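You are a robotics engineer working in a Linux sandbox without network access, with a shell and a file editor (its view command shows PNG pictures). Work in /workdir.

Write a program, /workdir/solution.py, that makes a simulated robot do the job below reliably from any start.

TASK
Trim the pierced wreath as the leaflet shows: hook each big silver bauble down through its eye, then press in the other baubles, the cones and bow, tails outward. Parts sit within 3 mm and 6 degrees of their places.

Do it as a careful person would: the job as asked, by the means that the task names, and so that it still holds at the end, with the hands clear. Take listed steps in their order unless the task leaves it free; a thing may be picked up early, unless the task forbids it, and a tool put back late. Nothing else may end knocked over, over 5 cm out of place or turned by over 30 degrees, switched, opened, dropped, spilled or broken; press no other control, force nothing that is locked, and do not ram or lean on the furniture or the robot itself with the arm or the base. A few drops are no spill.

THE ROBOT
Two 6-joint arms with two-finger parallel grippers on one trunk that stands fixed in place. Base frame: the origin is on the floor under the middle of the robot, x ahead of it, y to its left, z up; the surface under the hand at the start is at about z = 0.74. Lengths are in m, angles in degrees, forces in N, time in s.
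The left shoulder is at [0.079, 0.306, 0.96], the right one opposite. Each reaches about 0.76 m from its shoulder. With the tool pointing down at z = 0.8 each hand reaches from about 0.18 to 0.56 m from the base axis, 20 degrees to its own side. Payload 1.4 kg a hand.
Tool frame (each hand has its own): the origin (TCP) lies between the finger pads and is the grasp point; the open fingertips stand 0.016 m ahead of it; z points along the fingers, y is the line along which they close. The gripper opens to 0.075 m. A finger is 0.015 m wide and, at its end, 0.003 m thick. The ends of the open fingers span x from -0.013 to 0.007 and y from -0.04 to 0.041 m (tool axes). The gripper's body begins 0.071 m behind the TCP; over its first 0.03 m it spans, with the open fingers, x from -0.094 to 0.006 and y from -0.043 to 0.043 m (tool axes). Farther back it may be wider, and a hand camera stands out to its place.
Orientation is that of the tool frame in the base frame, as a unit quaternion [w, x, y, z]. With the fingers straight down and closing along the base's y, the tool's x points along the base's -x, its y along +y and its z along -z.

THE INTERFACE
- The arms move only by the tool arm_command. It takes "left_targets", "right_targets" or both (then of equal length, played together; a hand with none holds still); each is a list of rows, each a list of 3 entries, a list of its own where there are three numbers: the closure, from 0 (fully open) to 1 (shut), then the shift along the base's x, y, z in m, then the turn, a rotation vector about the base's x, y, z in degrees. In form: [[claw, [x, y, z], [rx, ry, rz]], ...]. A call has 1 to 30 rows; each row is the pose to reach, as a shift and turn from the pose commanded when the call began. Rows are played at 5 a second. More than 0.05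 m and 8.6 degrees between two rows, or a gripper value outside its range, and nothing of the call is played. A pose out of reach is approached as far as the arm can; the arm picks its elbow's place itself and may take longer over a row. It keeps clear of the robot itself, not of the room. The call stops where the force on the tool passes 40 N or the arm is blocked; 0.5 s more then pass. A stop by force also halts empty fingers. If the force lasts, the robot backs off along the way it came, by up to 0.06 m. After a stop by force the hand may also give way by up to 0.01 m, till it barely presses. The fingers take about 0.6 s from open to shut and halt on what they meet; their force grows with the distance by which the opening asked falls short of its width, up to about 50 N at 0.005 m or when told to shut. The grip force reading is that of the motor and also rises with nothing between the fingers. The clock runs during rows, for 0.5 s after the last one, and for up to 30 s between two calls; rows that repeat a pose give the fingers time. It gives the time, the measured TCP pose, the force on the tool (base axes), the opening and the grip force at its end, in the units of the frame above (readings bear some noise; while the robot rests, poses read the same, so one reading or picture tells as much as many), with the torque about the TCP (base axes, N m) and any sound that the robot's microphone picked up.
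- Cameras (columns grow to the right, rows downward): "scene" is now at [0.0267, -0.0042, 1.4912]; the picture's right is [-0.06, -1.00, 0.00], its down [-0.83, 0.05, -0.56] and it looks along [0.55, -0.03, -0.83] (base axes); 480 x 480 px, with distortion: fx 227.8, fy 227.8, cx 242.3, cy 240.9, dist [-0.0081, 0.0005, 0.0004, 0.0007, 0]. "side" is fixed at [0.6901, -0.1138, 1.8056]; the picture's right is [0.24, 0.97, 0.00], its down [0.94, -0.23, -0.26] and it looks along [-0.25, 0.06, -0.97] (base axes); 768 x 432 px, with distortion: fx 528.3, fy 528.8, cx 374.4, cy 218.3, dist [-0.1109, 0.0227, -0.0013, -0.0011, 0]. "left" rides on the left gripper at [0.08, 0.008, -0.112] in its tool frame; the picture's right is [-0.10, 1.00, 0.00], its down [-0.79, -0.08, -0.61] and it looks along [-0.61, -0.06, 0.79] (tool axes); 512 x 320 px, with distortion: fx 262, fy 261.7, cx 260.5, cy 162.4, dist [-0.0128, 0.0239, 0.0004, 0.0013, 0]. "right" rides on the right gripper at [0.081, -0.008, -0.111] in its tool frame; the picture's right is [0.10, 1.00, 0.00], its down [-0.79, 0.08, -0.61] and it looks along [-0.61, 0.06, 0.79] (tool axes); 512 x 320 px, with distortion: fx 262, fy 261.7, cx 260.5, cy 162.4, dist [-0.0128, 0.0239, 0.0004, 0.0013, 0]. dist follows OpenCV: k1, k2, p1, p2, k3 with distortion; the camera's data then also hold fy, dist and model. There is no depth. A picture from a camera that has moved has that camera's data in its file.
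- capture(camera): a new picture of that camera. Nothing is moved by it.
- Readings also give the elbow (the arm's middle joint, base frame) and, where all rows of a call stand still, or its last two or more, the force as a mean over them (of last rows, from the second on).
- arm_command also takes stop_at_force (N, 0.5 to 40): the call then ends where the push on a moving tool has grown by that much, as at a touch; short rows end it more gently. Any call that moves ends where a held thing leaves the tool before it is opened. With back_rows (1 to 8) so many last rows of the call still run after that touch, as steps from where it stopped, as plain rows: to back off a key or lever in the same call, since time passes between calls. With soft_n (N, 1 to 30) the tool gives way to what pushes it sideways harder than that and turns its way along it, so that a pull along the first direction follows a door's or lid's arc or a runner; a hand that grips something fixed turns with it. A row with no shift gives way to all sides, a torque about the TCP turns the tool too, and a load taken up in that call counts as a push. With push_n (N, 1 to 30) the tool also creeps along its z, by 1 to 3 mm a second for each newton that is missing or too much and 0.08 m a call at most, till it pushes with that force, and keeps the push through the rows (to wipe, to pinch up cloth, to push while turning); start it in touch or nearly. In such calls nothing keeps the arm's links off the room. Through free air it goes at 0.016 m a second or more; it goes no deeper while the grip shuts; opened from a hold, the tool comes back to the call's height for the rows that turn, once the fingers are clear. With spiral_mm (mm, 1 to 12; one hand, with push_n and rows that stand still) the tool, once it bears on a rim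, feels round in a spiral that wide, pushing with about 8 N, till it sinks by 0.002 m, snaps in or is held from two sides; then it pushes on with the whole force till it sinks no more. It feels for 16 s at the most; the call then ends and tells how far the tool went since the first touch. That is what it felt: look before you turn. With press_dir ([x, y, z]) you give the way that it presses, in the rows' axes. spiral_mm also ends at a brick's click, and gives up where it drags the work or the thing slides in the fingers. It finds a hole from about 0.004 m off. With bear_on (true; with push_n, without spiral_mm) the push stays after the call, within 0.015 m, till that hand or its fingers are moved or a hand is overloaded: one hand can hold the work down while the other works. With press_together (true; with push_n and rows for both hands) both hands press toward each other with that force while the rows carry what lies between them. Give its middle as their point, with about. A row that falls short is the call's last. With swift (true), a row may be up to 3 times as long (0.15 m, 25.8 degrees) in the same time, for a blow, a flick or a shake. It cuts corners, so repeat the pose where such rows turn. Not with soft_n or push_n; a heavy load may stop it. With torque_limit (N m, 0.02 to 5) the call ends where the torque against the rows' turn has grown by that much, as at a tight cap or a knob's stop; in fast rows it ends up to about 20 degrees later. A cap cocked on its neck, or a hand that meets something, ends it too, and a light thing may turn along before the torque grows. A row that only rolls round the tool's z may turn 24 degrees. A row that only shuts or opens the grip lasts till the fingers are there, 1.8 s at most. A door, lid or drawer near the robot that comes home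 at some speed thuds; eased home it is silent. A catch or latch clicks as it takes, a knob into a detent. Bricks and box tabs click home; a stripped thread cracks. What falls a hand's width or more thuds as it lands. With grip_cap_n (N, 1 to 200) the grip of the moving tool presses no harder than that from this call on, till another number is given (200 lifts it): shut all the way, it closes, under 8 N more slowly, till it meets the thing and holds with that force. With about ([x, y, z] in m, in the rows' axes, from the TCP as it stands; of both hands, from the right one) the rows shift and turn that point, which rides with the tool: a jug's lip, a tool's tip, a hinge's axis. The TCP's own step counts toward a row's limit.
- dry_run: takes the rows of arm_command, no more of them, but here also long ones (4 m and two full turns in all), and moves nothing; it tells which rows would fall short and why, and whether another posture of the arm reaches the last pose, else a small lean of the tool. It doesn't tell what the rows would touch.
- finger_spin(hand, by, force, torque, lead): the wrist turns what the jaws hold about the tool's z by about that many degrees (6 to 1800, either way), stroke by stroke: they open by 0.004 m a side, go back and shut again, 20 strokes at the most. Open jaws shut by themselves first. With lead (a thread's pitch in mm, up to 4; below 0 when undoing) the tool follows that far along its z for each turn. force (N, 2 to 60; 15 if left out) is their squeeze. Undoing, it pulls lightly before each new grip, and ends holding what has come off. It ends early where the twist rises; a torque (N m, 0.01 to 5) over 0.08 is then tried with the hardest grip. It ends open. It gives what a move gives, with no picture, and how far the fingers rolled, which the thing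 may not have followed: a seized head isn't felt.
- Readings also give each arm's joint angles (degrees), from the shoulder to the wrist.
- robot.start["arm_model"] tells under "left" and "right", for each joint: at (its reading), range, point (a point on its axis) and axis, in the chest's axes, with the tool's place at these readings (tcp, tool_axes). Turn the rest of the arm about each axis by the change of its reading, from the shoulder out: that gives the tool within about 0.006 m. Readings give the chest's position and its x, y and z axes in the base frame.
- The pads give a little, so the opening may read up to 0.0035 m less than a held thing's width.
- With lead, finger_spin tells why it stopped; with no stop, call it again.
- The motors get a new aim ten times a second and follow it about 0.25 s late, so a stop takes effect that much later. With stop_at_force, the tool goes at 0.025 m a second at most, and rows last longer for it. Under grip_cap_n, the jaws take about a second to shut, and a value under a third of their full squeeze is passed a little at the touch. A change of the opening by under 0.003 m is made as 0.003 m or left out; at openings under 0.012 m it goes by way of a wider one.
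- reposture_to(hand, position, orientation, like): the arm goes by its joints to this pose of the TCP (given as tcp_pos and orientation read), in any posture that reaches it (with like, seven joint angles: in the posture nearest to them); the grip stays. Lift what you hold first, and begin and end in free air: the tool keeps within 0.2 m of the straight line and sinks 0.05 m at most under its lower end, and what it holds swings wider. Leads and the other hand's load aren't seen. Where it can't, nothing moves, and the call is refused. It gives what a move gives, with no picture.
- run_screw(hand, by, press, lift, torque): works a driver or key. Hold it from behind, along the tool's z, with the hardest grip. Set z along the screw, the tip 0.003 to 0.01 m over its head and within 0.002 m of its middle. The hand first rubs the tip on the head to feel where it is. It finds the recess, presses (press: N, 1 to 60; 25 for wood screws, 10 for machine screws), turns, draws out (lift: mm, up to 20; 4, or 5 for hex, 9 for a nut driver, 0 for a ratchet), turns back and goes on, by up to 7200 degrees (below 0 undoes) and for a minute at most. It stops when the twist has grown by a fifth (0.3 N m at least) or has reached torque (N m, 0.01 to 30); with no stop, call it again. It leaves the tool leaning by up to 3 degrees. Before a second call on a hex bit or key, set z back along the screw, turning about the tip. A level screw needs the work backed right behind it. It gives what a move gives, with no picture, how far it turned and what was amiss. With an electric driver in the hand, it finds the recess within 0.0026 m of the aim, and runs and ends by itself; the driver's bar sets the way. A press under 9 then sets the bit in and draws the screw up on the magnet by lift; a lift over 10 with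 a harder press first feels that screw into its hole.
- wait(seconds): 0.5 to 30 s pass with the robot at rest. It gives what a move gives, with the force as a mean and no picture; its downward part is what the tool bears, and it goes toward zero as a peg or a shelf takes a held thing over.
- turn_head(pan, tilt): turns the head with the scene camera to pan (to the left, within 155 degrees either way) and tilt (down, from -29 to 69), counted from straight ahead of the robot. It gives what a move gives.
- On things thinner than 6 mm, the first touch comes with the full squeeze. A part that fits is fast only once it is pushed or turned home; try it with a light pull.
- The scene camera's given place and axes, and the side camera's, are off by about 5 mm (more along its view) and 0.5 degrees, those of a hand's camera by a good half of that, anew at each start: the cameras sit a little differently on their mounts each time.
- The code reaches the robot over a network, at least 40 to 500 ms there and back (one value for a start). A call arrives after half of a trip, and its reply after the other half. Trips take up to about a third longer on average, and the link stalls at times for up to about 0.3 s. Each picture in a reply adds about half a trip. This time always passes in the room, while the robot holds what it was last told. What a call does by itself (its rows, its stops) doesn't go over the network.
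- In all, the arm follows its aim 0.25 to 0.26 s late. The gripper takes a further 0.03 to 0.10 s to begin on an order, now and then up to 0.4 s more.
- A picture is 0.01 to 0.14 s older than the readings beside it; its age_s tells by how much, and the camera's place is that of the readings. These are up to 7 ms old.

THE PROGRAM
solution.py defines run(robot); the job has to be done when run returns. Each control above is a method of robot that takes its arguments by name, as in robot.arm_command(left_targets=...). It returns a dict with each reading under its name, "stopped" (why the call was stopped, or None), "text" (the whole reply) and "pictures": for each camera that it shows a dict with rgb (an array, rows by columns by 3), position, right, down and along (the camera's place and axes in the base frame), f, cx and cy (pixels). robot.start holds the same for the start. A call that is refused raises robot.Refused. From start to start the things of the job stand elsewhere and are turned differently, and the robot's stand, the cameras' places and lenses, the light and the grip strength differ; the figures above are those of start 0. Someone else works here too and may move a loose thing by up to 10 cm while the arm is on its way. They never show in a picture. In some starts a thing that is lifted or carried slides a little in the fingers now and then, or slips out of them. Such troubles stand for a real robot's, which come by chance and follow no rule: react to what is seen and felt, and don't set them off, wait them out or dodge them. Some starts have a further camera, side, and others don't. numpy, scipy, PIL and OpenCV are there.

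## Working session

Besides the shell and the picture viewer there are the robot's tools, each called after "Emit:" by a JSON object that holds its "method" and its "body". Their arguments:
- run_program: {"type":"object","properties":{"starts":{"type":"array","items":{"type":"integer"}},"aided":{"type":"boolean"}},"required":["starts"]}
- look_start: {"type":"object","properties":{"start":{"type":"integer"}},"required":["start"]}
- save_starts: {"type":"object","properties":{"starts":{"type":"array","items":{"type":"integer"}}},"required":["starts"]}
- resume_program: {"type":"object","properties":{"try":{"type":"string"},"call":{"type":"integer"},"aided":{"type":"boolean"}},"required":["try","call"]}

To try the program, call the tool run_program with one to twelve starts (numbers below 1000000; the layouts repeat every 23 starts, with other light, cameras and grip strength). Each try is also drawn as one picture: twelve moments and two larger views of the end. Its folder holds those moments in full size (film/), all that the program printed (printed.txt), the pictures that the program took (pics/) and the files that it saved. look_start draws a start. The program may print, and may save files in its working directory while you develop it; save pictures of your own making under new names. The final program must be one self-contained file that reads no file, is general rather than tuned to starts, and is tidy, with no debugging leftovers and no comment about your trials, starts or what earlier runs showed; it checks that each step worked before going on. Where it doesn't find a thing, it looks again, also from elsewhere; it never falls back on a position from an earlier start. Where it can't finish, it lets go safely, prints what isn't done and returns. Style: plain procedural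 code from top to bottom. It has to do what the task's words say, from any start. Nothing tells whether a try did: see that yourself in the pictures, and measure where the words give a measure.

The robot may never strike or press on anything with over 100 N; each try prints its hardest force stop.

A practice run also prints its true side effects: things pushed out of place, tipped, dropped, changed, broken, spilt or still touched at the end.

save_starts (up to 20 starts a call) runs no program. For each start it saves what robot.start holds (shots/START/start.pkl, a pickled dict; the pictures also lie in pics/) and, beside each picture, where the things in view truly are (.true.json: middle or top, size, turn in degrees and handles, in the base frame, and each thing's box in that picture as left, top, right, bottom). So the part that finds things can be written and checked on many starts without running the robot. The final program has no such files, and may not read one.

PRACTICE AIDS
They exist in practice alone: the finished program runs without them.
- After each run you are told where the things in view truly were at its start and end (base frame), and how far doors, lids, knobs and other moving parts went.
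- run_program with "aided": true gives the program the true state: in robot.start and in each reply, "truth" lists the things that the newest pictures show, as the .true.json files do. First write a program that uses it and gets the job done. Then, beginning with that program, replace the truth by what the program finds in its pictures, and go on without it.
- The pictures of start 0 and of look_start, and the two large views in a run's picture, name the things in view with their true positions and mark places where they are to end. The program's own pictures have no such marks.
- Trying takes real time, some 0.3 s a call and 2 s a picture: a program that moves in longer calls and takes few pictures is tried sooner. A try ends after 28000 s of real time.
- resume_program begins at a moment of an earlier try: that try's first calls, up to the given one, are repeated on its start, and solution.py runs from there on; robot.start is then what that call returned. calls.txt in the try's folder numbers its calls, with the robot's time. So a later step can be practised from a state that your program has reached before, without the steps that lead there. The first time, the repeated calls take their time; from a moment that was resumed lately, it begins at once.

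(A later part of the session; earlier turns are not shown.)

View /workdir/v/b.png

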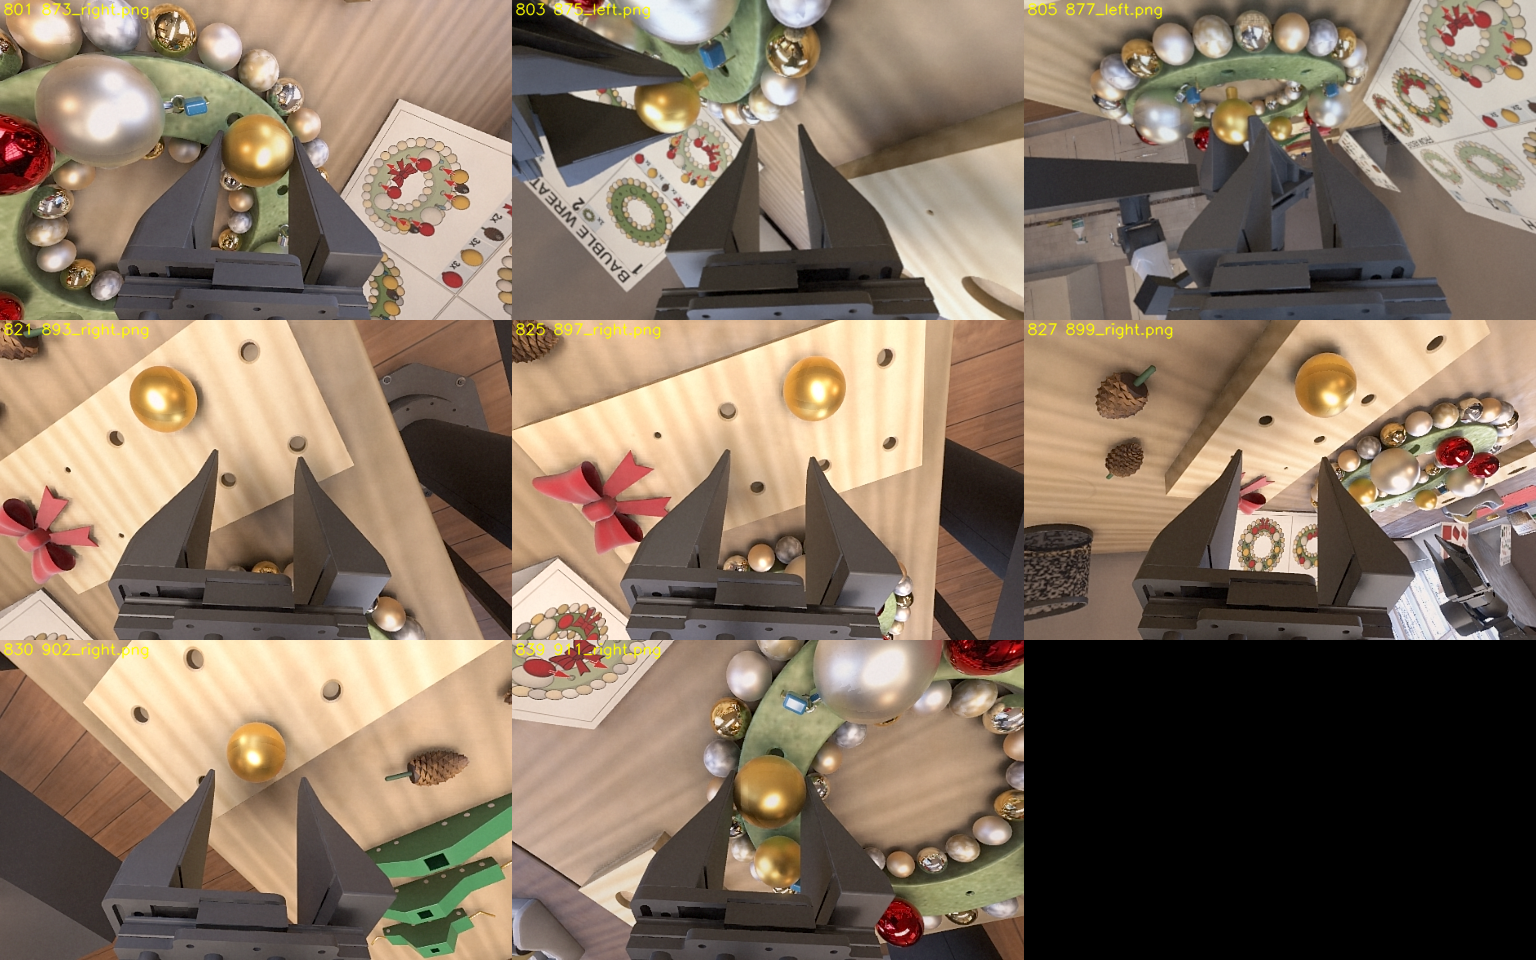

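```bash
cd /workdir; wc -l src/*.py; cat src/a_base.py
```

```text
   449 src/a_base.py
   451 src/b_wreath.py
    75 src/c_room.py
    97 src/d_shapes.py
   239 src/e_fit.py
   171 src/f_find.py
   117 src/g_hands.py
   250 src/h_plan.py
   329 src/i_carry.py
   111 src/j_job.py
  2289 total
"""Trim the pierced wreath as the leaflet shows.

The arms are first calibrated against the wreath's own hole pattern. Every part is then found
by fitting its shape to the edges in the hand cameras' pictures, carried to its place (set down
and taken anew on the way where one grip cannot do it), pressed home and checked.
Lengths are in metres, angles in radians and poses are 4x4 matrices in the base frame.
"""
import itertools
from functools import partial
from types import SimpleNamespace as Record

import cv2
import numpy as np
from scipy.spatial import ConvexHull
from scipy.spatial.transform import Rotation

MM, DEG = 0.001, np.pi / 180
UP = np.array([0.0, 0.0, 1.0])
TABLE = 0.74
random = np.random.default_rng(0)
world = Record(robot=None, arms={}, wreath=None, boxes={}, parts=[], heard="", current=None,
               floor=TABLE + 0.08)


class Trouble(Exception):
    """A step did not work out and has to be planned anew."""


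class WreathLost(Trouble):
    """The wreath has to be found anew."""


# ---------------------------------------------------------------- poses

def pose(position=(0, 0, 0), rotation=np.eye(3)):
    position, rotation = np.asarray(position, float), np.asarray(rotation, float)
    T = np.zeros(np.broadcast_shapes(position.shape[:-1], rotation.shape[:-2]) + (4, 4))
    T[..., :3, :3], T[..., :3, 3], T[..., 3, 3] = rotation, position, 1
    return T


def turn(axis, angle):
    """A turn about the x, y or z axis (0, 1, 2)."""
    i, j = (axis + 1) % 3, (axis + 2) % 3
    T = np.zeros(np.shape(angle) + (4, 4)) + np.eye(4)
    T[..., i, i] = T[..., j, j] = np.cos(angle)
    T[..., j, i], T[..., i, j] = np.sin(angle), -np.sin(angle)
    return T


def rotation(vector):
    vector = np.array(vector, float)
    return Rotation.from_rotvec(vector.reshape(-1, 3)).as_matrix().reshape(vector.shape + (3,))


def inverse(T):
    R = np.swapaxes(T[..., :3, :3], -1, -2)
    return pose(-(R @ T[..., :3, 3:])[..., 0], R)


def nudged(T, step):
    """T shifted by step[:3] and turned about its own origin by step[3:], in the outer axes."""
    step = np.asarray(step, float)
    return pose(T[..., :3, 3] + step[..., :3], rotation(step[..., 3:]) @ T[..., :3, :3])


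def difference(A, B):
    """The step that nudges B to A."""
    R = A[..., :3, :3] @ np.swapaxes(B[..., :3, :3], -1, -2)
    spin = Rotation.from_matrix(R.reshape(-1, 3, 3)).as_rotvec().reshape(R.shape[:-1])
    return np.concatenate([A[..., :3, 3] - B[..., :3, 3], spin], -1)


def shifted(T, shift):
    return pose(shift) @ T


def carry(T, points):
    return points @ np.swapaxes(T[..., :3, :3], -1, -2) + T[..., None, :3, 3]


def norm(v):
    return np.sqrt((v * v).sum(-1))


def unit(v):
    return v / (norm(v)[..., None] + 1e-12)


def heading(v):
    return np.arctan2(v[..., 1], v[..., 0])


def polar(radius, angle, z=0.0):
    return np.stack(np.broadcast_arrays(radius * np.cos(angle), radius * np.sin(angle), z), -1)


# ---------------------------------------------------------------- the arms' geometry

LINKS = pose([[0, 0, 0], [0.02, 0, 0], [0, 0, 0.264], [0.245, 0, 0.06], [0, 0, -0.074], [0, 0, 0]])
AXES = (2, 1, 1, 1, 0, 2)
ZEROS = np.array([0, 0, -90, -90, 0, 0]) * DEG
FLANGE = turn(1, np.pi) @ pose([0.044, 0, 0.1663])
LIMITS = np.array([[-130, -80, 29, -87, -87, -117], [130, 115, 172, 87, 87, 117]]) * DEG
MASSES = np.array([0, 1.47, 0.98, 0.47, 0.4, 0.75])
MASS_CENTRES = np.array([[0, 0, 0], [0, 0, 0.13], [0.125, 0, 0.05], [0, 0, -0.055], [0, 0, 0], [-0.02, 0, -0.07]])
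STIFFNESS = np.array([80, 80, 80, 10, 10, 10.0])
MOUNTS = {"left": pose([0.0801, 0.0077, -0.111], rotation(np.array([-28.5, -31.47, 91.7]) * DEG)),
          "right": pose([0.0801, -0.0077, -0.1114], rotation(np.array([-30.6, -27.75, 81.1]) * DEG))}
OPENING = 0.075
BACKLASH, UNLOADED = 0.14 * DEG, np.array([1, 0, 0, 0, 1, 1], bool)

# What the readings miss: joint zeros, sag under load, backlash, the arm's foot, the camera's mount.
ERROR_MEAN = np.r_[np.zeros(6), np.full(3, 0.3 * DEG), -0.2 * DEG, np.full(5, -0.07 * DEG), np.zeros(4), -0.7 * DEG,
                   np.zeros(7)]
ERROR_SPREAD = np.r_[np.array([1, 1, 1, 3, 3, 3]) * DEG, np.full(3, 0.2 * DEG), np.full(6, 0.07 * DEG),
                     np.array([6, 5, 4]) * MM, np.array([0.4, 0.5, 0.01]) * DEG, np.full(3, 2 * MM),
                     np.full(3, 0.3 * DEG)]


def chain(arm, q):
    """The frames of the six links."""
    T, frames = pose(arm.shoulder), []
    for j in range(6):
        T = T @ LINKS[j] @ turn(AXES[j], q[..., j] + ZEROS[j])
        frames.append(T)
    return np.stack(frames, -3)


def forward(arm, q):
    return chain(arm, q)[..., 5, :, :] @ FLANGE


def backward(arm, T):
    """The joint angles of a tool pose, NaN where it is out of reach."""
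    T = T @ inverse(FLANGE)
    wrist = T[..., :3, 3] - arm.shoulder
    swing = heading(wrist)
    M = turn(2, -swing) @ T
    pitch = np.arctan2(M[..., 0, 2], M[..., 2, 2])
    out = norm(wrist[..., :2]) - 0.02 + 0.074 * np.sin(pitch)
    up = wrist[..., 2] + 0.074 * np.cos(pitch)
    upper, fore = 0.264, np.hypot(0.245, 0.06)
    cosine = (out ** 2 + up ** 2 - upper ** 2 - fore ** 2) / (2 * upper * fore)
    bend = np.arccos(np.where(np.abs(cosine) < 1, cosine, np.nan))
    shoulder = np.arctan2(out, up) - np.arctan2(fore * np.sin(bend), upper + fore * cosine)
    elbow = bend + np.arctan2(0.06, 0.245)
    return np.stack([swing, shoulder, elbow, pitch + np.pi - shoulder - elbow,
                     np.arcsin(np.clip(-M[..., 1, 2], -1, 1)), np.arctan2(M[..., 1, 0], M[..., 1, 1])], -1)


def joint_axes(frames):
    return np.stack([frames[..., j, :3, AXES[j]] for j in range(6)], -2)


def jacobian(arm, q, point):
    frames = chain(arm, q)
    axes = joint_axes(frames)
    columns = np.concatenate([np.cross(axes, point[..., None, :] - frames[..., :3, 3]), axes], -1)
    return np.swapaxes(columns, -1, -2)


def weight_torque(arm, q):
    frames = chain(arm, q)
    centres = carry(frames, MASS_CENTRES[:, None])[..., 0, :]
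    moment = np.cumsum((MASSES[:, None] * centres)[..., ::-1, :], -2)[..., ::-1, :]
    moment = moment - np.cumsum(MASSES[::-1])[::-1, None] * frames[..., :3, 3]
    return (np.cross(moment, -9.81 * UP) * joint_axes(frames)).sum(-1)


def joint_error(arm, q, lean, errors):
    sag = np.zeros(np.broadcast_shapes(q.shape, errors.shape[:-1] + (6,)))
    sag[..., 1:4] = errors[..., 6:9] * weight_torque(arm, q)[..., 1:4] / [6, 5, 1]
    return errors[..., :6] + sag + errors[..., 9:15] * lean


def foot_error(arm, errors):
    step = errors[..., 15:21] + errors[..., 3:4] * [0.22, 0, 0, 0, 0, 0]
    return nudged(pose(arm.shoulder), step) @ pose(-arm.shoulder)


def true_tool(arm, q, lean=0.0, errors=None):
    """Where the tool truly is at the joint readings q; lean is the side on which the backlash lies."""
    errors = arm.errors if errors is None else errors
    return foot_error(arm, errors) @ forward(arm, q + joint_error(arm, q, lean, errors))


def mount(arm, errors=None):
    return nudged(MOUNTS[arm.name], (arm.errors if errors is None else errors)[..., 21:])


def joints_for(arm, T, lean=0.0):
    """The joint readings at which the tool truly is at T."""
    q = backward(arm, inverse(foot_error(arm, arm.errors)) @ T)
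    return q - joint_error(arm, q, lean, arm.errors)


def joint_room(q):
    """The least distance to a joint's limit; negative where q cannot be reached."""
    return np.nan_to_num(np.minimum(q - LIMITS[0], LIMITS[1] - q).min(-1), nan=-1.0)


# ---------------------------------------------------------------- keeping clear of things

FINGER_Z = np.array([-60, -51, -48, -42, -31, -20, -10, -2, 4, 9, 13, 16]) * MM
FINGER_FRONT = np.array([-96, -96, -80, -65, -50, -40, -30, -22.5, -17, -12.5, -9.5, -7]) * MM
FINGER_THICKNESS = np.array([23, 23, 21, 19, 14.5, 10.5, 7, 5.3, 4.3, 3.6, 3, 2.6]) * MM
FINGER_BACK = 7.5 * MM
FINGER_POINTS = np.array([[x, y, z, max(0, -z) / 15]
                          for z, front, thickness in zip(FINGER_Z, FINGER_FRONT, FINGER_THICKNESS)
                          for x in np.linspace(front, FINGER_BACK, 4 if z > 0 else 6) for y in (0, thickness)])
BODY_POINTS = np.array([[x, y, -70, 15] for x in np.linspace(-87, -3, 6) for y in np.linspace(-33, 33, 5)]
                       + [[-44, 0, z, 36] for z in (-110, -140, -170)] + [[x, 0, -125, 12] for x in (5, 25, 45, 65)]
                       + [[86, y, -120, 20] for y in (-8, 8)]) * MM
LINK_POINTS = [(2, [0, 0, 0], 0.055), (2, [0.07, 0, 0.055], 0.05), (2, [0.16, 0, 0.06], 0.045),
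               (3, [0, 0, 0], 0.05), (3, [0.035, 0, -0.074], 0.04), (3, [0.065, 0, -0.074], 0.04)]
TRUNK = (pose([0.05, 0, 0.835]), np.array([0.127, 0.44, 0.03]))
MAST = (pose([-0.03, 0, 1.2]), np.array([0.09, 0.09, 0.4]))
WREATH_TOP = 0.7692


def hand_spheres(gap):
    """The gripper at an opening as spheres (x, y, z, radius) in the tool frame."""
    shut = np.vstack([FINGER_POINTS, FINGER_POINTS * [1, -1, 1, 1], BODY_POINTS])
    sides = np.repeat([0.5, -0.5, 0], [len(FINGER_POINTS), len(FINGER_POINTS), len(BODY_POINTS)])
    return shut + np.multiply.outer(gap, sides[:, None] * [0, 1, 0, 0])


def placed(T, spheres):
    centres = carry(T, spheres[..., :3])
    return np.concatenate([centres, np.broadcast_to(spheres[..., 3:], centres.shape[:-1] + (1,))], -1)


def arm_spheres(arm, q, gap, load=None):
    frames, tool = chain(arm, q), true_tool(arm, q)
    links = [placed(frames[..., j, :, :], np.array([[*centre, radius]])) for j, centre, radius in LINK_POINTS]
    held = [] if load is None else [placed(tool, load)]
    return np.concatenate(links + [placed(tool, hand_spheres(gap))] + held, -2)


def part_spheres(but=None):
    """The spheres of each part that is not in a hand."""
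    return [placed(part.pose, part.shape.spheres) for part in world.parts if part is not but and not part.holder]


def distance_to_spheres(points, spheres):
    squares = (points ** 2).sum(1)[:, None] + (spheres[:, :3] ** 2).sum(1) - 2 * points @ spheres[:, :3].T
    return (np.sqrt(np.abs(squares)) - spheres[:, 3]).min(1)


def distance_to_box(points, box):
    outside = np.abs((points - box[0][:3, 3]) @ box[0][:3, :3]) - box[1]
    return norm(np.maximum(outside, 0)) + np.minimum(outside.max(-1), 0)


def distance_to_wreath(points):
    radius = norm(points[..., :2] - world.wreath[:2, 3])
    side, above = np.abs(radius - 0.1135) - 0.04, points[..., 2] - WREATH_TOP + 0.014
    return np.hypot(np.maximum(side, 0), np.maximum(above, 0)) - 0.014


def distance_to_room(points, parts, far=0.03):
    """How far points are from the fixed things, the wreath and the spheres of the given parts, up to far."""
    distance, columns = np.full(len(points), far), np.ascontiguousarray(points.T)
    things = [(T[:3, 3], np.abs(T[:3, :3]) @ half, partial(distance_to_box, box=(T, half)))
              for T, half in (TRUNK, MAST, *world.boxes.values())]
    things += [(spheres[0, :3], (np.abs(spheres[:, :3] - spheres[0, :3]) + spheres[:, 3:]).max(0),
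                partial(distance_to_spheres, spheres=spheres)) for spheres in parts]
    if world.wreath is not None:
        things.append((world.wreath[:3, 3], np.array([0.17, 0.17, 0.001]) + UP * 0.015, distance_to_wreath))
    for centre, half, measure in things:
        near = np.flatnonzero(np.abs(columns[1] - centre[1]) < half[1] + far)
        for axis in (2, 0):
            near = near[np.abs(columns[axis, near] - centre[axis]) < half[axis] + far]
        if len(near):
            distance[near] = np.minimum(distance[near], measure(points[near]))
    return distance


def distance_to_arm(points, arm):
    body = arm_spheres(arm, arm.q, arm.gap, load_spheres(arm))
    return distance_to_spheres(points, body[(body[:, 3] > 0.005) | (np.arange(len(body)) % 5 == 0)] + [0, 0, 0, 0.025])


def clearance(spheres, but=None, arm=None):
    """How far each set of spheres keeps from the table, the room and, for an arm's spheres, the other arm."""
    points = spheres[..., :3].reshape(-1, 3)
    distance = np.minimum(points[:, 2] - world.floor, distance_to_room(points, part_spheres(but), 0.1))
    if arm is not None:
        distance = np.minimum(distance, distance_to_arm(points, other_arm(arm)))
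    return (distance.reshape(spheres.shape[:-1]) - spheres[..., 3]).min(-1)


def load_spheres(arm):
    held = [placed(part.in_hand, part.shape.spheres) for part in world.parts if part.holder is arm]
    return held[0] if held else None


def room_at(arm, q):
    return clearance(arm_spheres(arm, q, arm.gap, load_spheres(arm)), arm=arm)


# ---------------------------------------------------------------- moving

def take_readings(reply):
    """Joint angles from the joint and tool readings together, which is finer than either."""
    for arm in world.arms.values():
        side = np.sign(arm.shoulder[1])
        read = np.array(reply[arm.name + "_joint angles"]) * DEG
        q = np.array([-side * read[0], read[1], read[3], read[4], side * (read[5] - np.pi / 2), side * read[6]])
        w, x, y, z = reply[arm.name + "_orientation"]
        tool = pose(reply[arm.name + "_tcp_pos"], Rotation.from_quat([x, y, z, w]).as_matrix())
        weights = np.repeat([1 / (0.1 * MM), 1 / (0.05 * DEG)], 3)
        A = np.vstack([jacobian(arm, q, tool[:3, 3]) * weights[:, None], np.eye(6) / (0.04 * DEG)])
        misfit = np.r_[difference(tool, forward(arm, q)) * weights, np.zeros(6)]
        q = q + np.linalg.lstsq(A, misfit, rcond=None)[0]
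        if arm.q is None:
            arm.q = arm.aim = q
        pushed = (arm.aim - q - arm.lag_bias) / (friction_lag(arm, q, 1) - arm.lag_bias)
        arm.q, arm.lean = q, np.clip(np.where(UNLOADED, arm.lean + (q - arm.q) / BACKLASH, pushed), -1, 1)
        arm.gap, arm.grip_force = reply[arm.name + "_finger_gap"], reply[arm.name + "_grasp_force"]
        arm.force = np.array(reply[arm.name + "_wrist_force"])
    world.heard += " " + str(reply.get("heard", ""))


def friction_lag(arm, q, way):
    """How far the aim has to lead each joint for it to slide in the given way (+1 or -1)."""
    load = np.abs(weight_torque(arm, q))
    band = ([0.2, 0.55, 0.35, 0.45, 0.6, 0.6] + load * [0, 0.1, 0.1, 0.25, 0.2, 0]) * DEG
    return arm.lag_bias + way * band * arm.lag_scale


def tool_of(arm):
    return true_tool(arm, arm.q, arm.lean)


def play(arm, aims, **options):
    """Send joint aims as rows; the arm's aim is taken up anew where the call is cut short."""
    aims = np.clip(aims, LIMITS[0] - 2 * DEG, LIMITS[1] + 2 * DEG)
    for first in range(0, len(aims), 30):
        steps = difference(forward(arm, aims[first:first + 30]), forward(arm, arm.aim))
        rows = [[arm.claw, step[:3].tolist(), (step[3:] / DEG).tolist()] for step in steps]
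        reply = world.robot.arm_command(**{arm.name + "_targets": rows}, **options)
        before = arm.aim, arm.q, tool_of(arm)  #D
        arm.aim = aims[first:first + 30][-1]
        take_readings(reply)
        if getattr(world, "verbose", 0): print("      n", world.robot.n, "daim", (arm.aim - before[0]) / DEG, "dq", (arm.q - before[1]) / DEG, "lag", (arm.aim - arm.q) / DEG, "d", (tool_of(arm) - before[2])[:3, 3] * 1e3)  #D
        short = [key for key in reply if "out of reach" in key]
        if reply["stopped"] or short:
            arm.aim = arm.q.copy()
            raise Trouble(f"the {arm.name} arm stopped: {reply['stopped'] or reply[short[0]]}")


def ramp(arm, start, end, pace=1.0):
    """Evenly spaced joint angles from start to end, each within a row's reach of the one before."""
    steps = np.diff(forward(arm, np.linspace(start, end, 9)), axis=0)
    length = max(norm(steps[:, :3, 3]).max() / 0.04, norm(steps[:, :3, :3].reshape(-1, 9)).max() / (10 * DEG))
    return list(np.linspace(start, end, int(8 * length / pace) + 2)[1:])


def follow(arm, waypoints):
    """Pass through joint waypoints, leading each joint by its friction."""
    aims, q = [arm.aim], arm.q
    for goal in waypoints:
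        way = np.sign(goal - q) * (np.abs(goal - q) > 0.1 * DEG)
        aims += ramp(arm, aims[-1], goal + friction_lag(arm, goal, way))
        arm.way, slid, q = way, np.abs(goal - q) > 2 * DEG, goal
    play(arm, aims[1:] + aims[-1:] * 2)
    for _ in range(2):
        if (np.abs(arm.aim - arm.q - arm.lag_bias) > friction_lag(arm, arm.q, 1.3) - arm.lag_bias + 0.3 * DEG).any():
            play(arm, aims[-1:] * 2)
    arm.lean, arm.leads = np.where(slid & UNLOADED, arm.way, arm.lean), np.zeros((3, 6))
    miss = np.clip(arm.aim - arm.q - friction_lag(arm, arm.q, arm.way), -0.5 * DEG, 0.5 * DEG) * slid
    arm.lag_bias = arm.lag_bias + 0.1 * miss * ~UNLOADED
    arm.lag_scale = np.clip(arm.lag_scale + 0.1 * miss * arm.way / DEG, 0.5, 1.8)


def route(arm, goal):
    """Waypoints on which the arm and what it holds keep clear of everything."""
    if joint_room(goal) < 0:
        raise Trouble(f"the {arm.name} arm does not reach")

    def length(a, b):
        return norm((b - a) * [1.5, 1.5, 1, 0.6, 0.6, 0.4])

    def free(i, j):
        if (i, j) not in checked:
            path = np.linspace(nodes[i], nodes[j], int(length(nodes[i], nodes[j]) / (2.5 * DEG)) + 3)
            wanted = np.minimum(np.minimum(ends[0] + length(arm.q, path) * 0.03, ends[1] + length(goal, path) * 0.03),
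                                0.025)
            checked[i, j] = (room_at(arm, path) > wanted - 0.002).all()
        return checked[i, j]

    nodes, checked = [arm.q, goal], {}
    ends = np.minimum(room_at(arm, np.array(nodes)), 0.015)
    if free(0, 1):
        return [goal]
    for q in (arm.q, goal, (arm.q + goal) / 2):
        tool = true_tool(arm, q)
        nodes += [joints_for(arm, shifted(tool, rise * way)) for rise in (0.05, 0.11) for way in (UP, -tool[:3, 2])]
        nodes += [q - [0, lift * DEG, 0, 0, 0, 0] for lift in (12, 30)]
        nodes.append(np.r_[q[0], arm.park[1:4], 0, q[5]])
    usable = [i for i in range(2, len(nodes)) if joint_room(nodes[i]) > 0]
    paths = [(0, *via, 1) for count in (1, 2) for via in itertools.permutations(usable, count)]
    paths.sort(key=lambda path: sum(length(nodes[i], nodes[j]) + 0.05 for i, j in zip(path, path[1:])))
    for path in paths:
        if all(free(i, j) for i, j in zip(path, path[1:])):
            return [nodes[i] for i in path[1:]]
    raise Trouble(f"no free way for the {arm.name} arm")


def travel(arm, goal):
    follow(arm, route(arm, goal))


def set_fingers(arm, gap, **options):
    arm.claw = float(np.clip(1 - gap / OPENING, 0, 1))
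    play(arm, [arm.aim] * 4, **options)


def other_arm(arm):
    return world.arms["left" if arm.name == "right" else "right"]


def is_parked(arm):
    return np.abs(arm.q - arm.park).max() < 5 * DEG


def park(arm):
    if not is_parked(arm):
        travel(arm, arm.park)


def make_way(arm, goal):
    """Park the other arm if it is near the way of this one."""
    spheres = arm_spheres(arm, np.linspace(arm.q, goal, 8), arm.gap).reshape(-1, 4)
    if (distance_to_arm(spheres[:, :3], other_arm(arm)) - spheres[:, 3]).min() < 0.02:
        park(other_arm(arm))


def start_arms():
    for name, side in (("left", 1), ("right", -1)):
        world.arms[name] = Record(name=name, shoulder=np.array([0.06, 0.3 * side, 0.96]), errors=ERROR_MEAN.copy(),
                                  park=np.array([55 * side, -12, 100, 75, 0, 0]) * DEG, claw=0.0, q=None,
                                  way=np.zeros(6), lean=np.zeros(6), leads=np.zeros((3, 6)),
                                  lag_bias=np.zeros(6), lag_scale=np.ones(6), gains=np.ones(3, np.float32))
    take_readings(world.robot.start)
    for arm in world.arms.values():
        make_view(world.robot.start["pictures"][arm.name], arm)
```

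```bash
cd /workdir; cat src/i_carry.py src/j_job.py
```

```text
# ---------------------------------------------------------------- taking and putting

GRIP_FORCE = 35
GIVE = {"hook": 2 * MM}


def approach(part, leg, gap):
    """Bring the open hand over a part and see from there just where it is; gives the correction to the wreath's frame."""
    arm, goal = leg.arm, part.pose @ leg.grip
    hover = joints_for(arm, shifted(goal, APPROACH * way_out(goal)))
    make_way(arm, hover)
    set_fingers(arm, gap)
    travel(arm, hover)
    view = look(arm)
    correction = register(view) if is_on_wreath(part.pose) else np.eye(4)
    fit = fit_part(part, [view], part.pose, spring([1.2 * MM, 1.2 * MM, 0.4 * MM], 0.7 * DEG), (6, 4, 3, 2))
    print("  before the grip", difference(fit.pose, part.pose) * np.repeat([1e3, 1 / DEG], 3), fit.met, fit.expected)  #D
    if fit.met.sum() < 0.35 * fit.expected.sum():
        raise Trouble(f"the {part.kind} part has moved")
    part.pose = settled(part.shape, fit.pose)
    return correction


def take(part, leg):
    """Grip a part as planned; gives the correction from the arm's frame to the wreath's."""
    arm, correction = leg.arm, approach(part, leg, leg.width + 2 * PLAY)
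    T = inverse(correction) @ part.pose
    goal = T @ leg.grip
    ready = short_of(arm, goal, PINCH, 0.022 * way_out(goal))
    glide(arm, ready, PINCH, 0.008)
    steer(arm, ready, PINCH, 1.5 * MM, 5 * MM)
    low = (placed(goal, hand_spheres(leg.width))[:, 2].min() - support(part.pose[None, :3, 3])[0][0]) < 2 * MM
    near = on_arc(arm, goal, PINCH, 2.5 * MM) if low else goal
    glide(arm, near)
    steer(arm, near, PINCH, MM, 2 * MM)
    if low:
        sink(arm, goal, PINCH)
        bear(arm, -2.5 * UP, PINCH)
        relax(arm)
    dev_show(arm, "at grip %s" % (miss_at(arm, goal, PINCH) * np.repeat([1e3, 1 / DEG], 3)))  #D
    set_fingers(arm, 0, grip_cap_n=GRIP_FORCE)
    off = difference(inverse(tool_of(arm)) @ T, inverse(leg.grip))
    part.holder, part.width, part.gap, part.place = arm, leg.width, arm.gap, None
    part.in_hand = nudged(inverse(leg.grip), off * [1, 0, not low, 0, 1, 0])
    dev_show(arm, "closed on %.1f" % (leg.width * 1e3))  #D
    if not part.width - GIVE.get(part.kind, 0.005) < arm.gap < part.width + 0.003:
        let_go(part)
        raise Trouble(f"the {part.kind} part was not gripped as planned")
    return correction


def has_slipped(part):
    """Whether the fingers have closed further on a held part: it may then hang in them any way, or be gone."""
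    return abs(part.holder.gap - part.gap) > 0.001 + 0.05 * part.gap


def check_grip(part):
    if has_slipped(part):
        raise Trouble(f"the {part.kind} part has slipped in the fingers")


def set_upright(part):
    """Right a gripped part that leans in a hole: if it were pulled so, it would jam and take the hole along."""
    arm = part.holder
    pivot = carry(part.in_hand, part.shape.marks[:1] + 0.01 * UP)[0]
    lean = np.cross((tool_of(arm) @ part.in_hand)[:3, 2], UP)
    if norm(lean) > 1.5 * DEG:
        goal = nudged(tool_of(arm) @ pose(pivot), np.r_[MM * UP, lean]) @ pose(-pivot)
        glide(arm, goal, pivot)
        steer(arm, goal, pivot, MM, 3 * MM)


def lift(part):
    """Lift a gripped part; if it slips, or the wreath comes along with it, put it back."""
    arm, standing = part.holder, part.kind != "silver" and part.pose[2, 2] > np.cos(15 * DEG)
    start, tip = tool_of(arm), carry(part.in_hand, part.shape.marks[:1])[0] if standing else PINCH
    try:
        if standing:
            set_upright(part)
        upright = tool_of(arm)
        if standing and (depth := depth_of(part, part.pose)):
            glide(arm, shifted(upright, (depth + 0.004) * UP), tip, 0.003)
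            register(look(arm))
        glide(arm, shifted(upright, 0.04 * UP), tip, 0.004 if standing else 0.007)
        check_grip(part)
    except Trouble:
        glide(arm, shifted(start, 0.002 * UP), tip)
        let_go(part)
        raise


def clear_of_hand(arm, eyes, points):
    """Whether the line of sight from each eye through each point passes the arm's gripper with a margin."""
    frame = inverse(tool_of(arm))
    eyes, points = carry(frame, eyes)[:, None], carry(frame, points)
    clear = np.ones((len(eyes), len(points)), bool)
    for piece in gripper_pieces(arm.gap) + BODY_PIECES:
        faces = np.unique(ConvexHull(piece).equations.round(5), axis=0)
        slope = (points - eyes) @ faces[:, :3].T + 1e-12
        meets = (2.5 * MM - faces[:, 3] - eyes @ faces[:, :3].T) / slope
        clear &= np.where(slope < 0, meets, 0).max(-1) > np.where(slope > 0, meets, np.inf).min(-1)
    return clear


def plain_behind(eyes, points):
    """Whether each point shows against something else than the small balls along the wreath's rims."""
    sight = points - eyes[:, None]
    ground = points + sight * (WREATH_TOP - 0.003 - points[:, 2:]) / sight[..., 2:]
    aside = np.abs(norm(ground[..., :2] - world.wreath[:2, 3]) - HOLE_CIRCLE)
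    return (aside < 0.023) | (aside > 0.06)


def watch(part, fit):
    """A picture of a held part's stem, leg or eye from the other hand, across the way in which its fit is doubtful."""
    holder, arm = part.holder, other_arm(part.holder)
    marks = carry(tool_of(holder) @ part.in_hand, np.linspace(part.shape.marks[0], part.shape.root, 6))
    q, cameras = standpoints(arm, marks[2], 0.14, 0.42, 72 * DEG)
    eyes, earlier = cameras[:, :3, 3], unit(np.array([view.pose[:3, 3] for view in part.views]) - marks[2])
    sights, doubtful = unit(eyes - marks[2]), np.r_[np.linalg.eigh(tip_doubt(part, fit))[1][:, 1], 0]
    across = np.cross(doubtful, unit(marks[0] - marks[-1])) if part.kind != "silver" else UP
    shown = clear_of_hand(holder, eyes, marks) * (0.7 + 0.3 * plain_behind(eyes, marks))
    merit = (5 * np.abs(sights @ across) + 4 * np.minimum(norm(sights[:, None] - earlier).min(1), 0.5)
             - norm(eyes - marks[2]) / 0.07)
    best = safe_ones(arm, q, merit + 10 * shown.mean(1), 80)
    body = part.shape.spheres[part.shape.spheres[:, 3] > 0.01]
    covers = np.vstack([placed(tool_of(holder) @ part.in_hand, body)] + part_spheres())
    shown = [(shown[i] * in_sight(eyes[i], marks, covers)).mean() for i in best]
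    return look_from_best(arm, q[best], merit[best] + 10 * np.array(shown))


def fit_in_hand(part, views, tool, angles):
    """The best fit of a held part, which may have slid in the fingers or turned about the line between them."""
    R, free = np.kron(np.eye(2), tool[:3, :3]), 8 * DEG if part.kind in ("red", "gold") else 2 * DEG
    stiffness = R @ spring([1.5 * MM, 0.4 * MM, 1.5 * MM], [free, 5 * DEG, free]) @ R.T
    fits, merits = [], []
    for angle in angles:
        turned = pose(PINCH) @ turn(1, angle * DEG) @ pose(-PINCH)
        fits.append(fit := fit_part(part, views, tool @ turned @ part.in_hand, stiffness))
        merits.append(merit_of(part.shape, fit) - abs(angle) / 5)
        if is_certain(part, fit) and angle == 0:
            break
    return fits[np.argmax(merits)]


def tip_doubt(part, fit):
    """The covariance of where a fit has the part's tip, as seen from above."""
    lever = np.c_[np.eye(3), np.cross(np.eye(3), fit.pose[:3, :3] @ part.shape.marks[0]).T][:2]
    return lever @ fit.covariance @ lever.T


def is_certain(part, fit):
    """Whether a fit has clearly met the part's stem, leg or eye, from sides enough to tell where its tip is."""
    telling = part.shape.importance == 1
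    shares = [edges.met[telling[edges.pieces]].sum() / (telling[edges.pieces].sum() + 3) for edges in fit.matches]
    return sum(share > 0.5 for share in shares) >= 2 and np.linalg.eigvalsh(tip_doubt(part, fit))[1] < (1.1 * MM) ** 2


def measure_in_hand(part, on_wreath):
    """See from both hands how a part sits in the fingers; gives the correction from the arm's frame to the wreath's."""
    arm = part.holder
    part.views = [look(arm)]
    correction = register(part.views[0]) if on_wreath else np.eye(4)
    tool = correction @ tool_of(arm)
    fit = fit_in_hand(part, part.views, tool, [0])
    for _ in range(3 if on_wreath else 1):
        try:
            part.views.append(view := watch(part, fit))
            if not on_wreath or not try_to_register(view):
                view.pose = correction @ view.pose
        except Trouble as trouble:
            print(trouble)
        fit = fit_in_hand(part, part.views, tool, [0, 9, -9, 18, -18, 30, -30, 44, -44])
        print("  in hand", difference(inverse(tool) @ fit.pose, part.in_hand) * np.repeat([1e3, 1 / DEG], 3), fit.met, fit.expected, np.array([e.met[part.shape.importance[e.pieces] == 1].sum() for e in fit.matches]), "doubt", np.linalg.eigvalsh(tip_doubt(part, fit)) ** .5 * 1e3, dev_truth(part))  #D
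        if is_certain(part, fit):
            break
    dev_mark("hand", part, fit.pose, tool)  #D
    part.in_hand = inverse(tool) @ fit.pose
    return correction


def depth_of(part, rest):
    """How far a part at rest reaches into the wreath."""
    spheres = placed(rest, part.shape.spheres)
    return max(WREATH_TOP - (spheres[:, 2] - spheres[:, 3]).min(), 0) * is_on_wreath(rest)


def spun_to_suit(part, rest):
    """A resting pose of a round part, spun about its axis so that the hand turns least."""
    if part.kind in ("red", "gold", "cone"):
        R = rest[:3, :3].T @ (tool_of(part.holder) @ part.in_hand)[:3, :3]
        return rest @ turn(2, np.arctan2(R[1, 0] - R[0, 1], R[0, 0] + R[1, 1]))
    return rest


def lower(part, rest, correction):
    """Bring a held part down to its rest; tells whether it went in."""
    arm, depth = part.holder, depth_of(part, rest)
    goal = inverse(correction) @ rest @ inverse(part.in_hand)
    tip = carry(part.in_hand, part.shape.marks[:1] * (part.kind != "silver"))[0]
    loose = part.kind == "silver" or not depth
    mouth = goal if loose else shifted(goal, (depth - MM) * UP)
    above = on_arc(arm, mouth, tip, 4.5 * MM)
    ready = short_of(arm, above, tip, 0.008 * UP)
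    glide(arm, ready, tip)
    steer(arm, ready, tip, 1.5 * MM, 4 * MM)
    glide(arm, above, tip)
    steer(arm, above, tip)
    dev_show(arm, "above %s" % (miss_at(arm, above, tip) * np.repeat([1e3, 1 / DEG], 3)))  #D
    stays = sink(arm, shifted(mouth, -3 * MM * UP * (not loose)), tip)
    dev_show(arm, "sunk %s stays %.1f" % (miss_at(arm, mouth, tip) * np.repeat([1e3, 1 / DEG], 3), stays * 1e3))  #D
    if loose:
        bear(arm, -3 * UP * (depth > 0), tip)
        dev_show(arm, "bears %s" % (miss_at(arm, goal, tip) * np.repeat([1e3, 1 / DEG], 3)))  #D
        return -miss_at(arm, goal, tip)[2] < 3 * MM
    for force in (2, 4, 7):
        if stays < 1.5 * MM:
            glide(arm, shifted(tool_of(arm), miss_at(arm, goal, tip)[2] * UP), tip, 0.003)
        bear(arm, -force * UP, tip)
        dev_show(arm, "bears %.1f %s" % (force, miss_at(arm, goal, tip) * np.repeat([1e3, 1 / DEG], 3)))  #D
        stays = -miss_at(arm, mouth, tip)[2] + 3 * MM
        if -miss_at(arm, goal, tip)[2] < 0.45 * depth:
            return True
    return False


def press(arm, point):
    """Press down harder and harder till something snaps home."""
    for force in (8, 14, 20, 26, 32):
        if "snap" not in world.heard:
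            bear(arm, -force * UP, point)
            dev_show(arm, "press %d" % force)  #D
    relax(arm)
    return "snap" in world.heard


def let_go(part):
    arm = part.holder
    relax(arm)
    part.pose, part.holder = tool_of(arm) @ part.in_hand, None
    set_fingers(arm, max(arm.gap + 0.002, part.width) + 2 * RELEASE)
    start = tool_of(arm)
    glide(arm, short_of(arm, start, PINCH, 0.022 * way_out(start)))
    glide(arm, shifted(start, APPROACH * way_out(start)), PINCH, 0.008)


def put(part, leg, place):
    """Carry a held part to its next rest and leave it there."""
    arm = part.holder
    for _ in range(4):
        depth = depth_of(part, leg.rest)
        hover = joints_for(arm, shifted(leg.rest, (depth + 0.016) * UP) @ inverse(part.in_hand))
        make_way(arm, hover)
        travel(arm, hover)
        check_grip(part)
        correction = measure_in_hand(part, depth > 0)
        leg.rest = spun_to_suit(part, leg.rest)
        if norm(difference(inverse(correction) @ leg.rest, tool_of(arm) @ part.in_hand)[3:]) < 5 * DEG:
            break
        leg = plan(part, place) or leg
    world.heard = ""
    if not lower(part, shifted(leg.rest, leg.lift * UP), correction):
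        relax(arm)
        glide(arm, shifted(tool_of(arm), 0.016 * UP))
        raise Trouble(f"the {part.kind} part does not go in")
    if leg.home and not leg.lift and part.kind != "silver" and press(arm, carry(part.in_hand, part.shape.marks[:1])[0]):
        part.place = place
    print("  left at", difference(correction @ tool_of(arm) @ part.in_hand, leg.rest) * np.repeat([1e3, 1 / DEG], 3))  #D
    let_go(part)
    part.pose = shifted(leg.rest, leg.lift * UP * leg.home)


def turn_home(part, leg, place, correction):
    """Turn a gripped part that already stands in its place till it is as it should be, and press it home."""
    arm, pivot = part.holder, carry(part.in_hand, part.shape.marks[:1] * [1, 1, 0.5] * (part.kind != "silver"))[0]
    goal = inverse(correction) @ spun_to_suit(part, leg.rest) @ inverse(part.in_hand)
    level = shifted(goal, (MM - miss_at(arm, goal, pivot)[2]) * UP)
    world.heard = ""
    glide(arm, level, pivot)
    steer(arm, level, pivot, MM, 3 * MM)
    dev_show(arm, "turned %s" % (miss_at(arm, goal, pivot) * np.repeat([1e3, 1 / DEG], 3)))  #D
    bear(arm, -3 * UP, pivot)
    if part.kind != "silver" and press(arm, pivot):
        part.place = place
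    let_go(part)
    part.pose = leg.rest


def set_down(part):
    """Leave a held part on a free spot of the table, however it is held."""
    arm, count = part.holder, 3000
    T = turn(2, random.uniform(-np.pi, np.pi, count)) @ tool_of(arm)
    T[:, :2, 3] = world.wreath[:2, 3] + random.uniform([-0.2, -0.4], [0.15, 0.3], (count, 2))
    spheres = placed(T, np.vstack([hand_spheres(arm.gap + 0.008), load_spheres(arm)]))
    drop = (spheres[..., 2] - spheres[..., 3]).min(1) - TABLE - 0.003
    T[:, 2, 3], spheres[..., 2] = T[:, 2, 3] - drop, spheres[..., 2] - drop[:, None]
    heights, within = support((T @ part.in_hand)[:, :3, 3])
    hover = joints_for(arm, shifted(T, APPROACH * UP))
    merit = np.minimum(room_of(spheres, part, 0.02), within / 3) - (heights > TABLE)
    best = np.argmax(merit - strain(joints_for(arm, T)) / 100 - strain(hover) / 100)
    make_way(arm, hover[best])
    travel(arm, hover[best])
    glide(arm, T[best])
    let_go(part)


def poke(part, place):
    """Press a part that stands in its place home with the fingertips."""
    rest = nearest_goal(part, place, True)
    leg = plan_poke(part, rest)
    arm, correction = leg.arm, approach(part, leg, leg.width)
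    T = inverse(correction) @ part.pose
    point = carry(inverse(leg.grip), np.array([POKES[part.kind][0]]) * MM)[0]
    goal = pose(carry(T @ leg.grip, point[None])[0], (rest @ leg.grip)[:3, :3]) @ pose(-point)
    near = on_arc(arm, goal, point, 3.5 * MM)
    ready = short_of(arm, near, point, 0.012 * UP)
    glide(arm, ready, point, 0.008)
    steer(arm, ready, point, 1.5 * MM, 4 * MM)
    glide(arm, near, point)
    steer(arm, near, point, MM, 2 * MM)
    world.heard = ""
    dev_show(arm, "poke from %s" % (miss_at(arm, goal, point) * np.repeat([1e3, 1 / DEG], 3)))  #D
    sink(arm, goal, point)
    bear(arm, -3 * UP, point)
    if press(arm, point):
        part.place, part.pose = place, rest
    glide(arm, shifted(tool_of(arm), 0.015 * UP))
    glide(arm, shifted(goal, APPROACH * UP), PINCH, 0.008)


# ---------------------------------------------------------------- the job

def set_up():
    """Calibrate the arms and find everything on the table."""
    start_arms()
    for attempts_left in range(3, -1, -1):
        try:
            for arm in world.arms.values():
                park(arm)
            find_leaflet(glance_at_wreath())
            calibrate()
            break
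        except Trouble as trouble:
            print(trouble)
            if not attempts_left:
                raise
    search_table(world.arms.values())


def stands_in(part, place):
    """Whether a part stands in the hole of a place, at whatever depth."""
    mouth = carry(world.wreath, polar(HOLE_CIRCLE, PLACES[place][1] * DEG)[None])
    if part.kind == "silver":
        return norm(part.pose[:3, 3] - goals(place)[0, :3, 3]) < 4 * MM
    along = carry(inverse(part.pose), mouth)[0] - part.shape.marks[0]
    return part.pose[2, 2] > np.cos(25 * DEG) and norm(along[:2]) < 4 * MM and along[2] > MM


def choose_part(place):
    """The part to go on with for a place: the one in hand, else the nearest that has not given trouble."""
    kind, goal = PLACES[place][0], goals(place)[0]
    if missing(kind) and not any(part.kind == kind and part.place is None and part.failures < 4 for part in world.parts):
        search_table(world.arms.values())
    loose = [part for part in world.parts if part.kind == kind and part.place is None]
    if not loose:
        raise Trouble(f"no {kind} part is to be found")
    return min(loose, key=lambda part: (part.holder is None, part.failures // 4, part is not world.current,
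                                        norm(part.pose[:3, 3] - goal[:3, 3])))


def advance(place):
    """Take the next step toward filling a place."""
    part = world.current = choose_part(place)
    near = False
    if part.holder and has_slipped(part):
        set_down(part)
    if not part.holder:
        if not examine(part):
            forget(part)
            find_parts(part.views)
            raise Trouble(f"the {part.kind} part is not where it was")
        off = difference(part.pose, nearest_goal(part, place))
        near = stands_in(part, place) and norm(off[3:]) < 40 * DEG
        print("  off", off * np.repeat([1e3, 1 / DEG], 3), stands_in(part, place))  #D
        dev_mark("seen", part, part.pose)  #D
        if near and part.kind == "silver" and norm(off[3:]) < 3 * DEG:
            part.place = place
            return
        if near and part.kind != "silver" and abs(off[5]) < 4 * DEG:
            return poke(part, place)
        check_neighbours(part)
    leg = plan(part, place)
    if leg is None:
        if part.holder:
            set_down(part)
        raise Trouble(f"there is no way to bring the {part.kind} part to its place")
    if not part.holder:
        correction = take(part, leg)
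        if near and leg.home:
            return turn_home(part, leg, place, correction)
        lift(part)
    put(part, leg, place)


def is_filled(place):
    return any(part.place == place for part in world.parts)


def fill(place):
    """Work on a place till its part is home, as long as there is hope."""
    for _ in range(14):
        if is_filled(place):
            return
        print("STEP place", place, "n", world.robot.n, "t %.0f" % world.robot.clock)  #D
        try:
            try:
                advance(place)
            except WreathLost as trouble:
                print(trouble)
                find_wreath_again()
        except Trouble as trouble:
            print(trouble)
            if world.current:
                world.current.failures += 1
        dev_checkpoint()  #D
    free_hands()


def free_hands():
    for part in world.parts:
        if part.holder:
            set_down(part)


def do_job():
    for place in range(len(PLACES)):
        fill(place)
    for arm in world.arms.values():
        park(arm)
```

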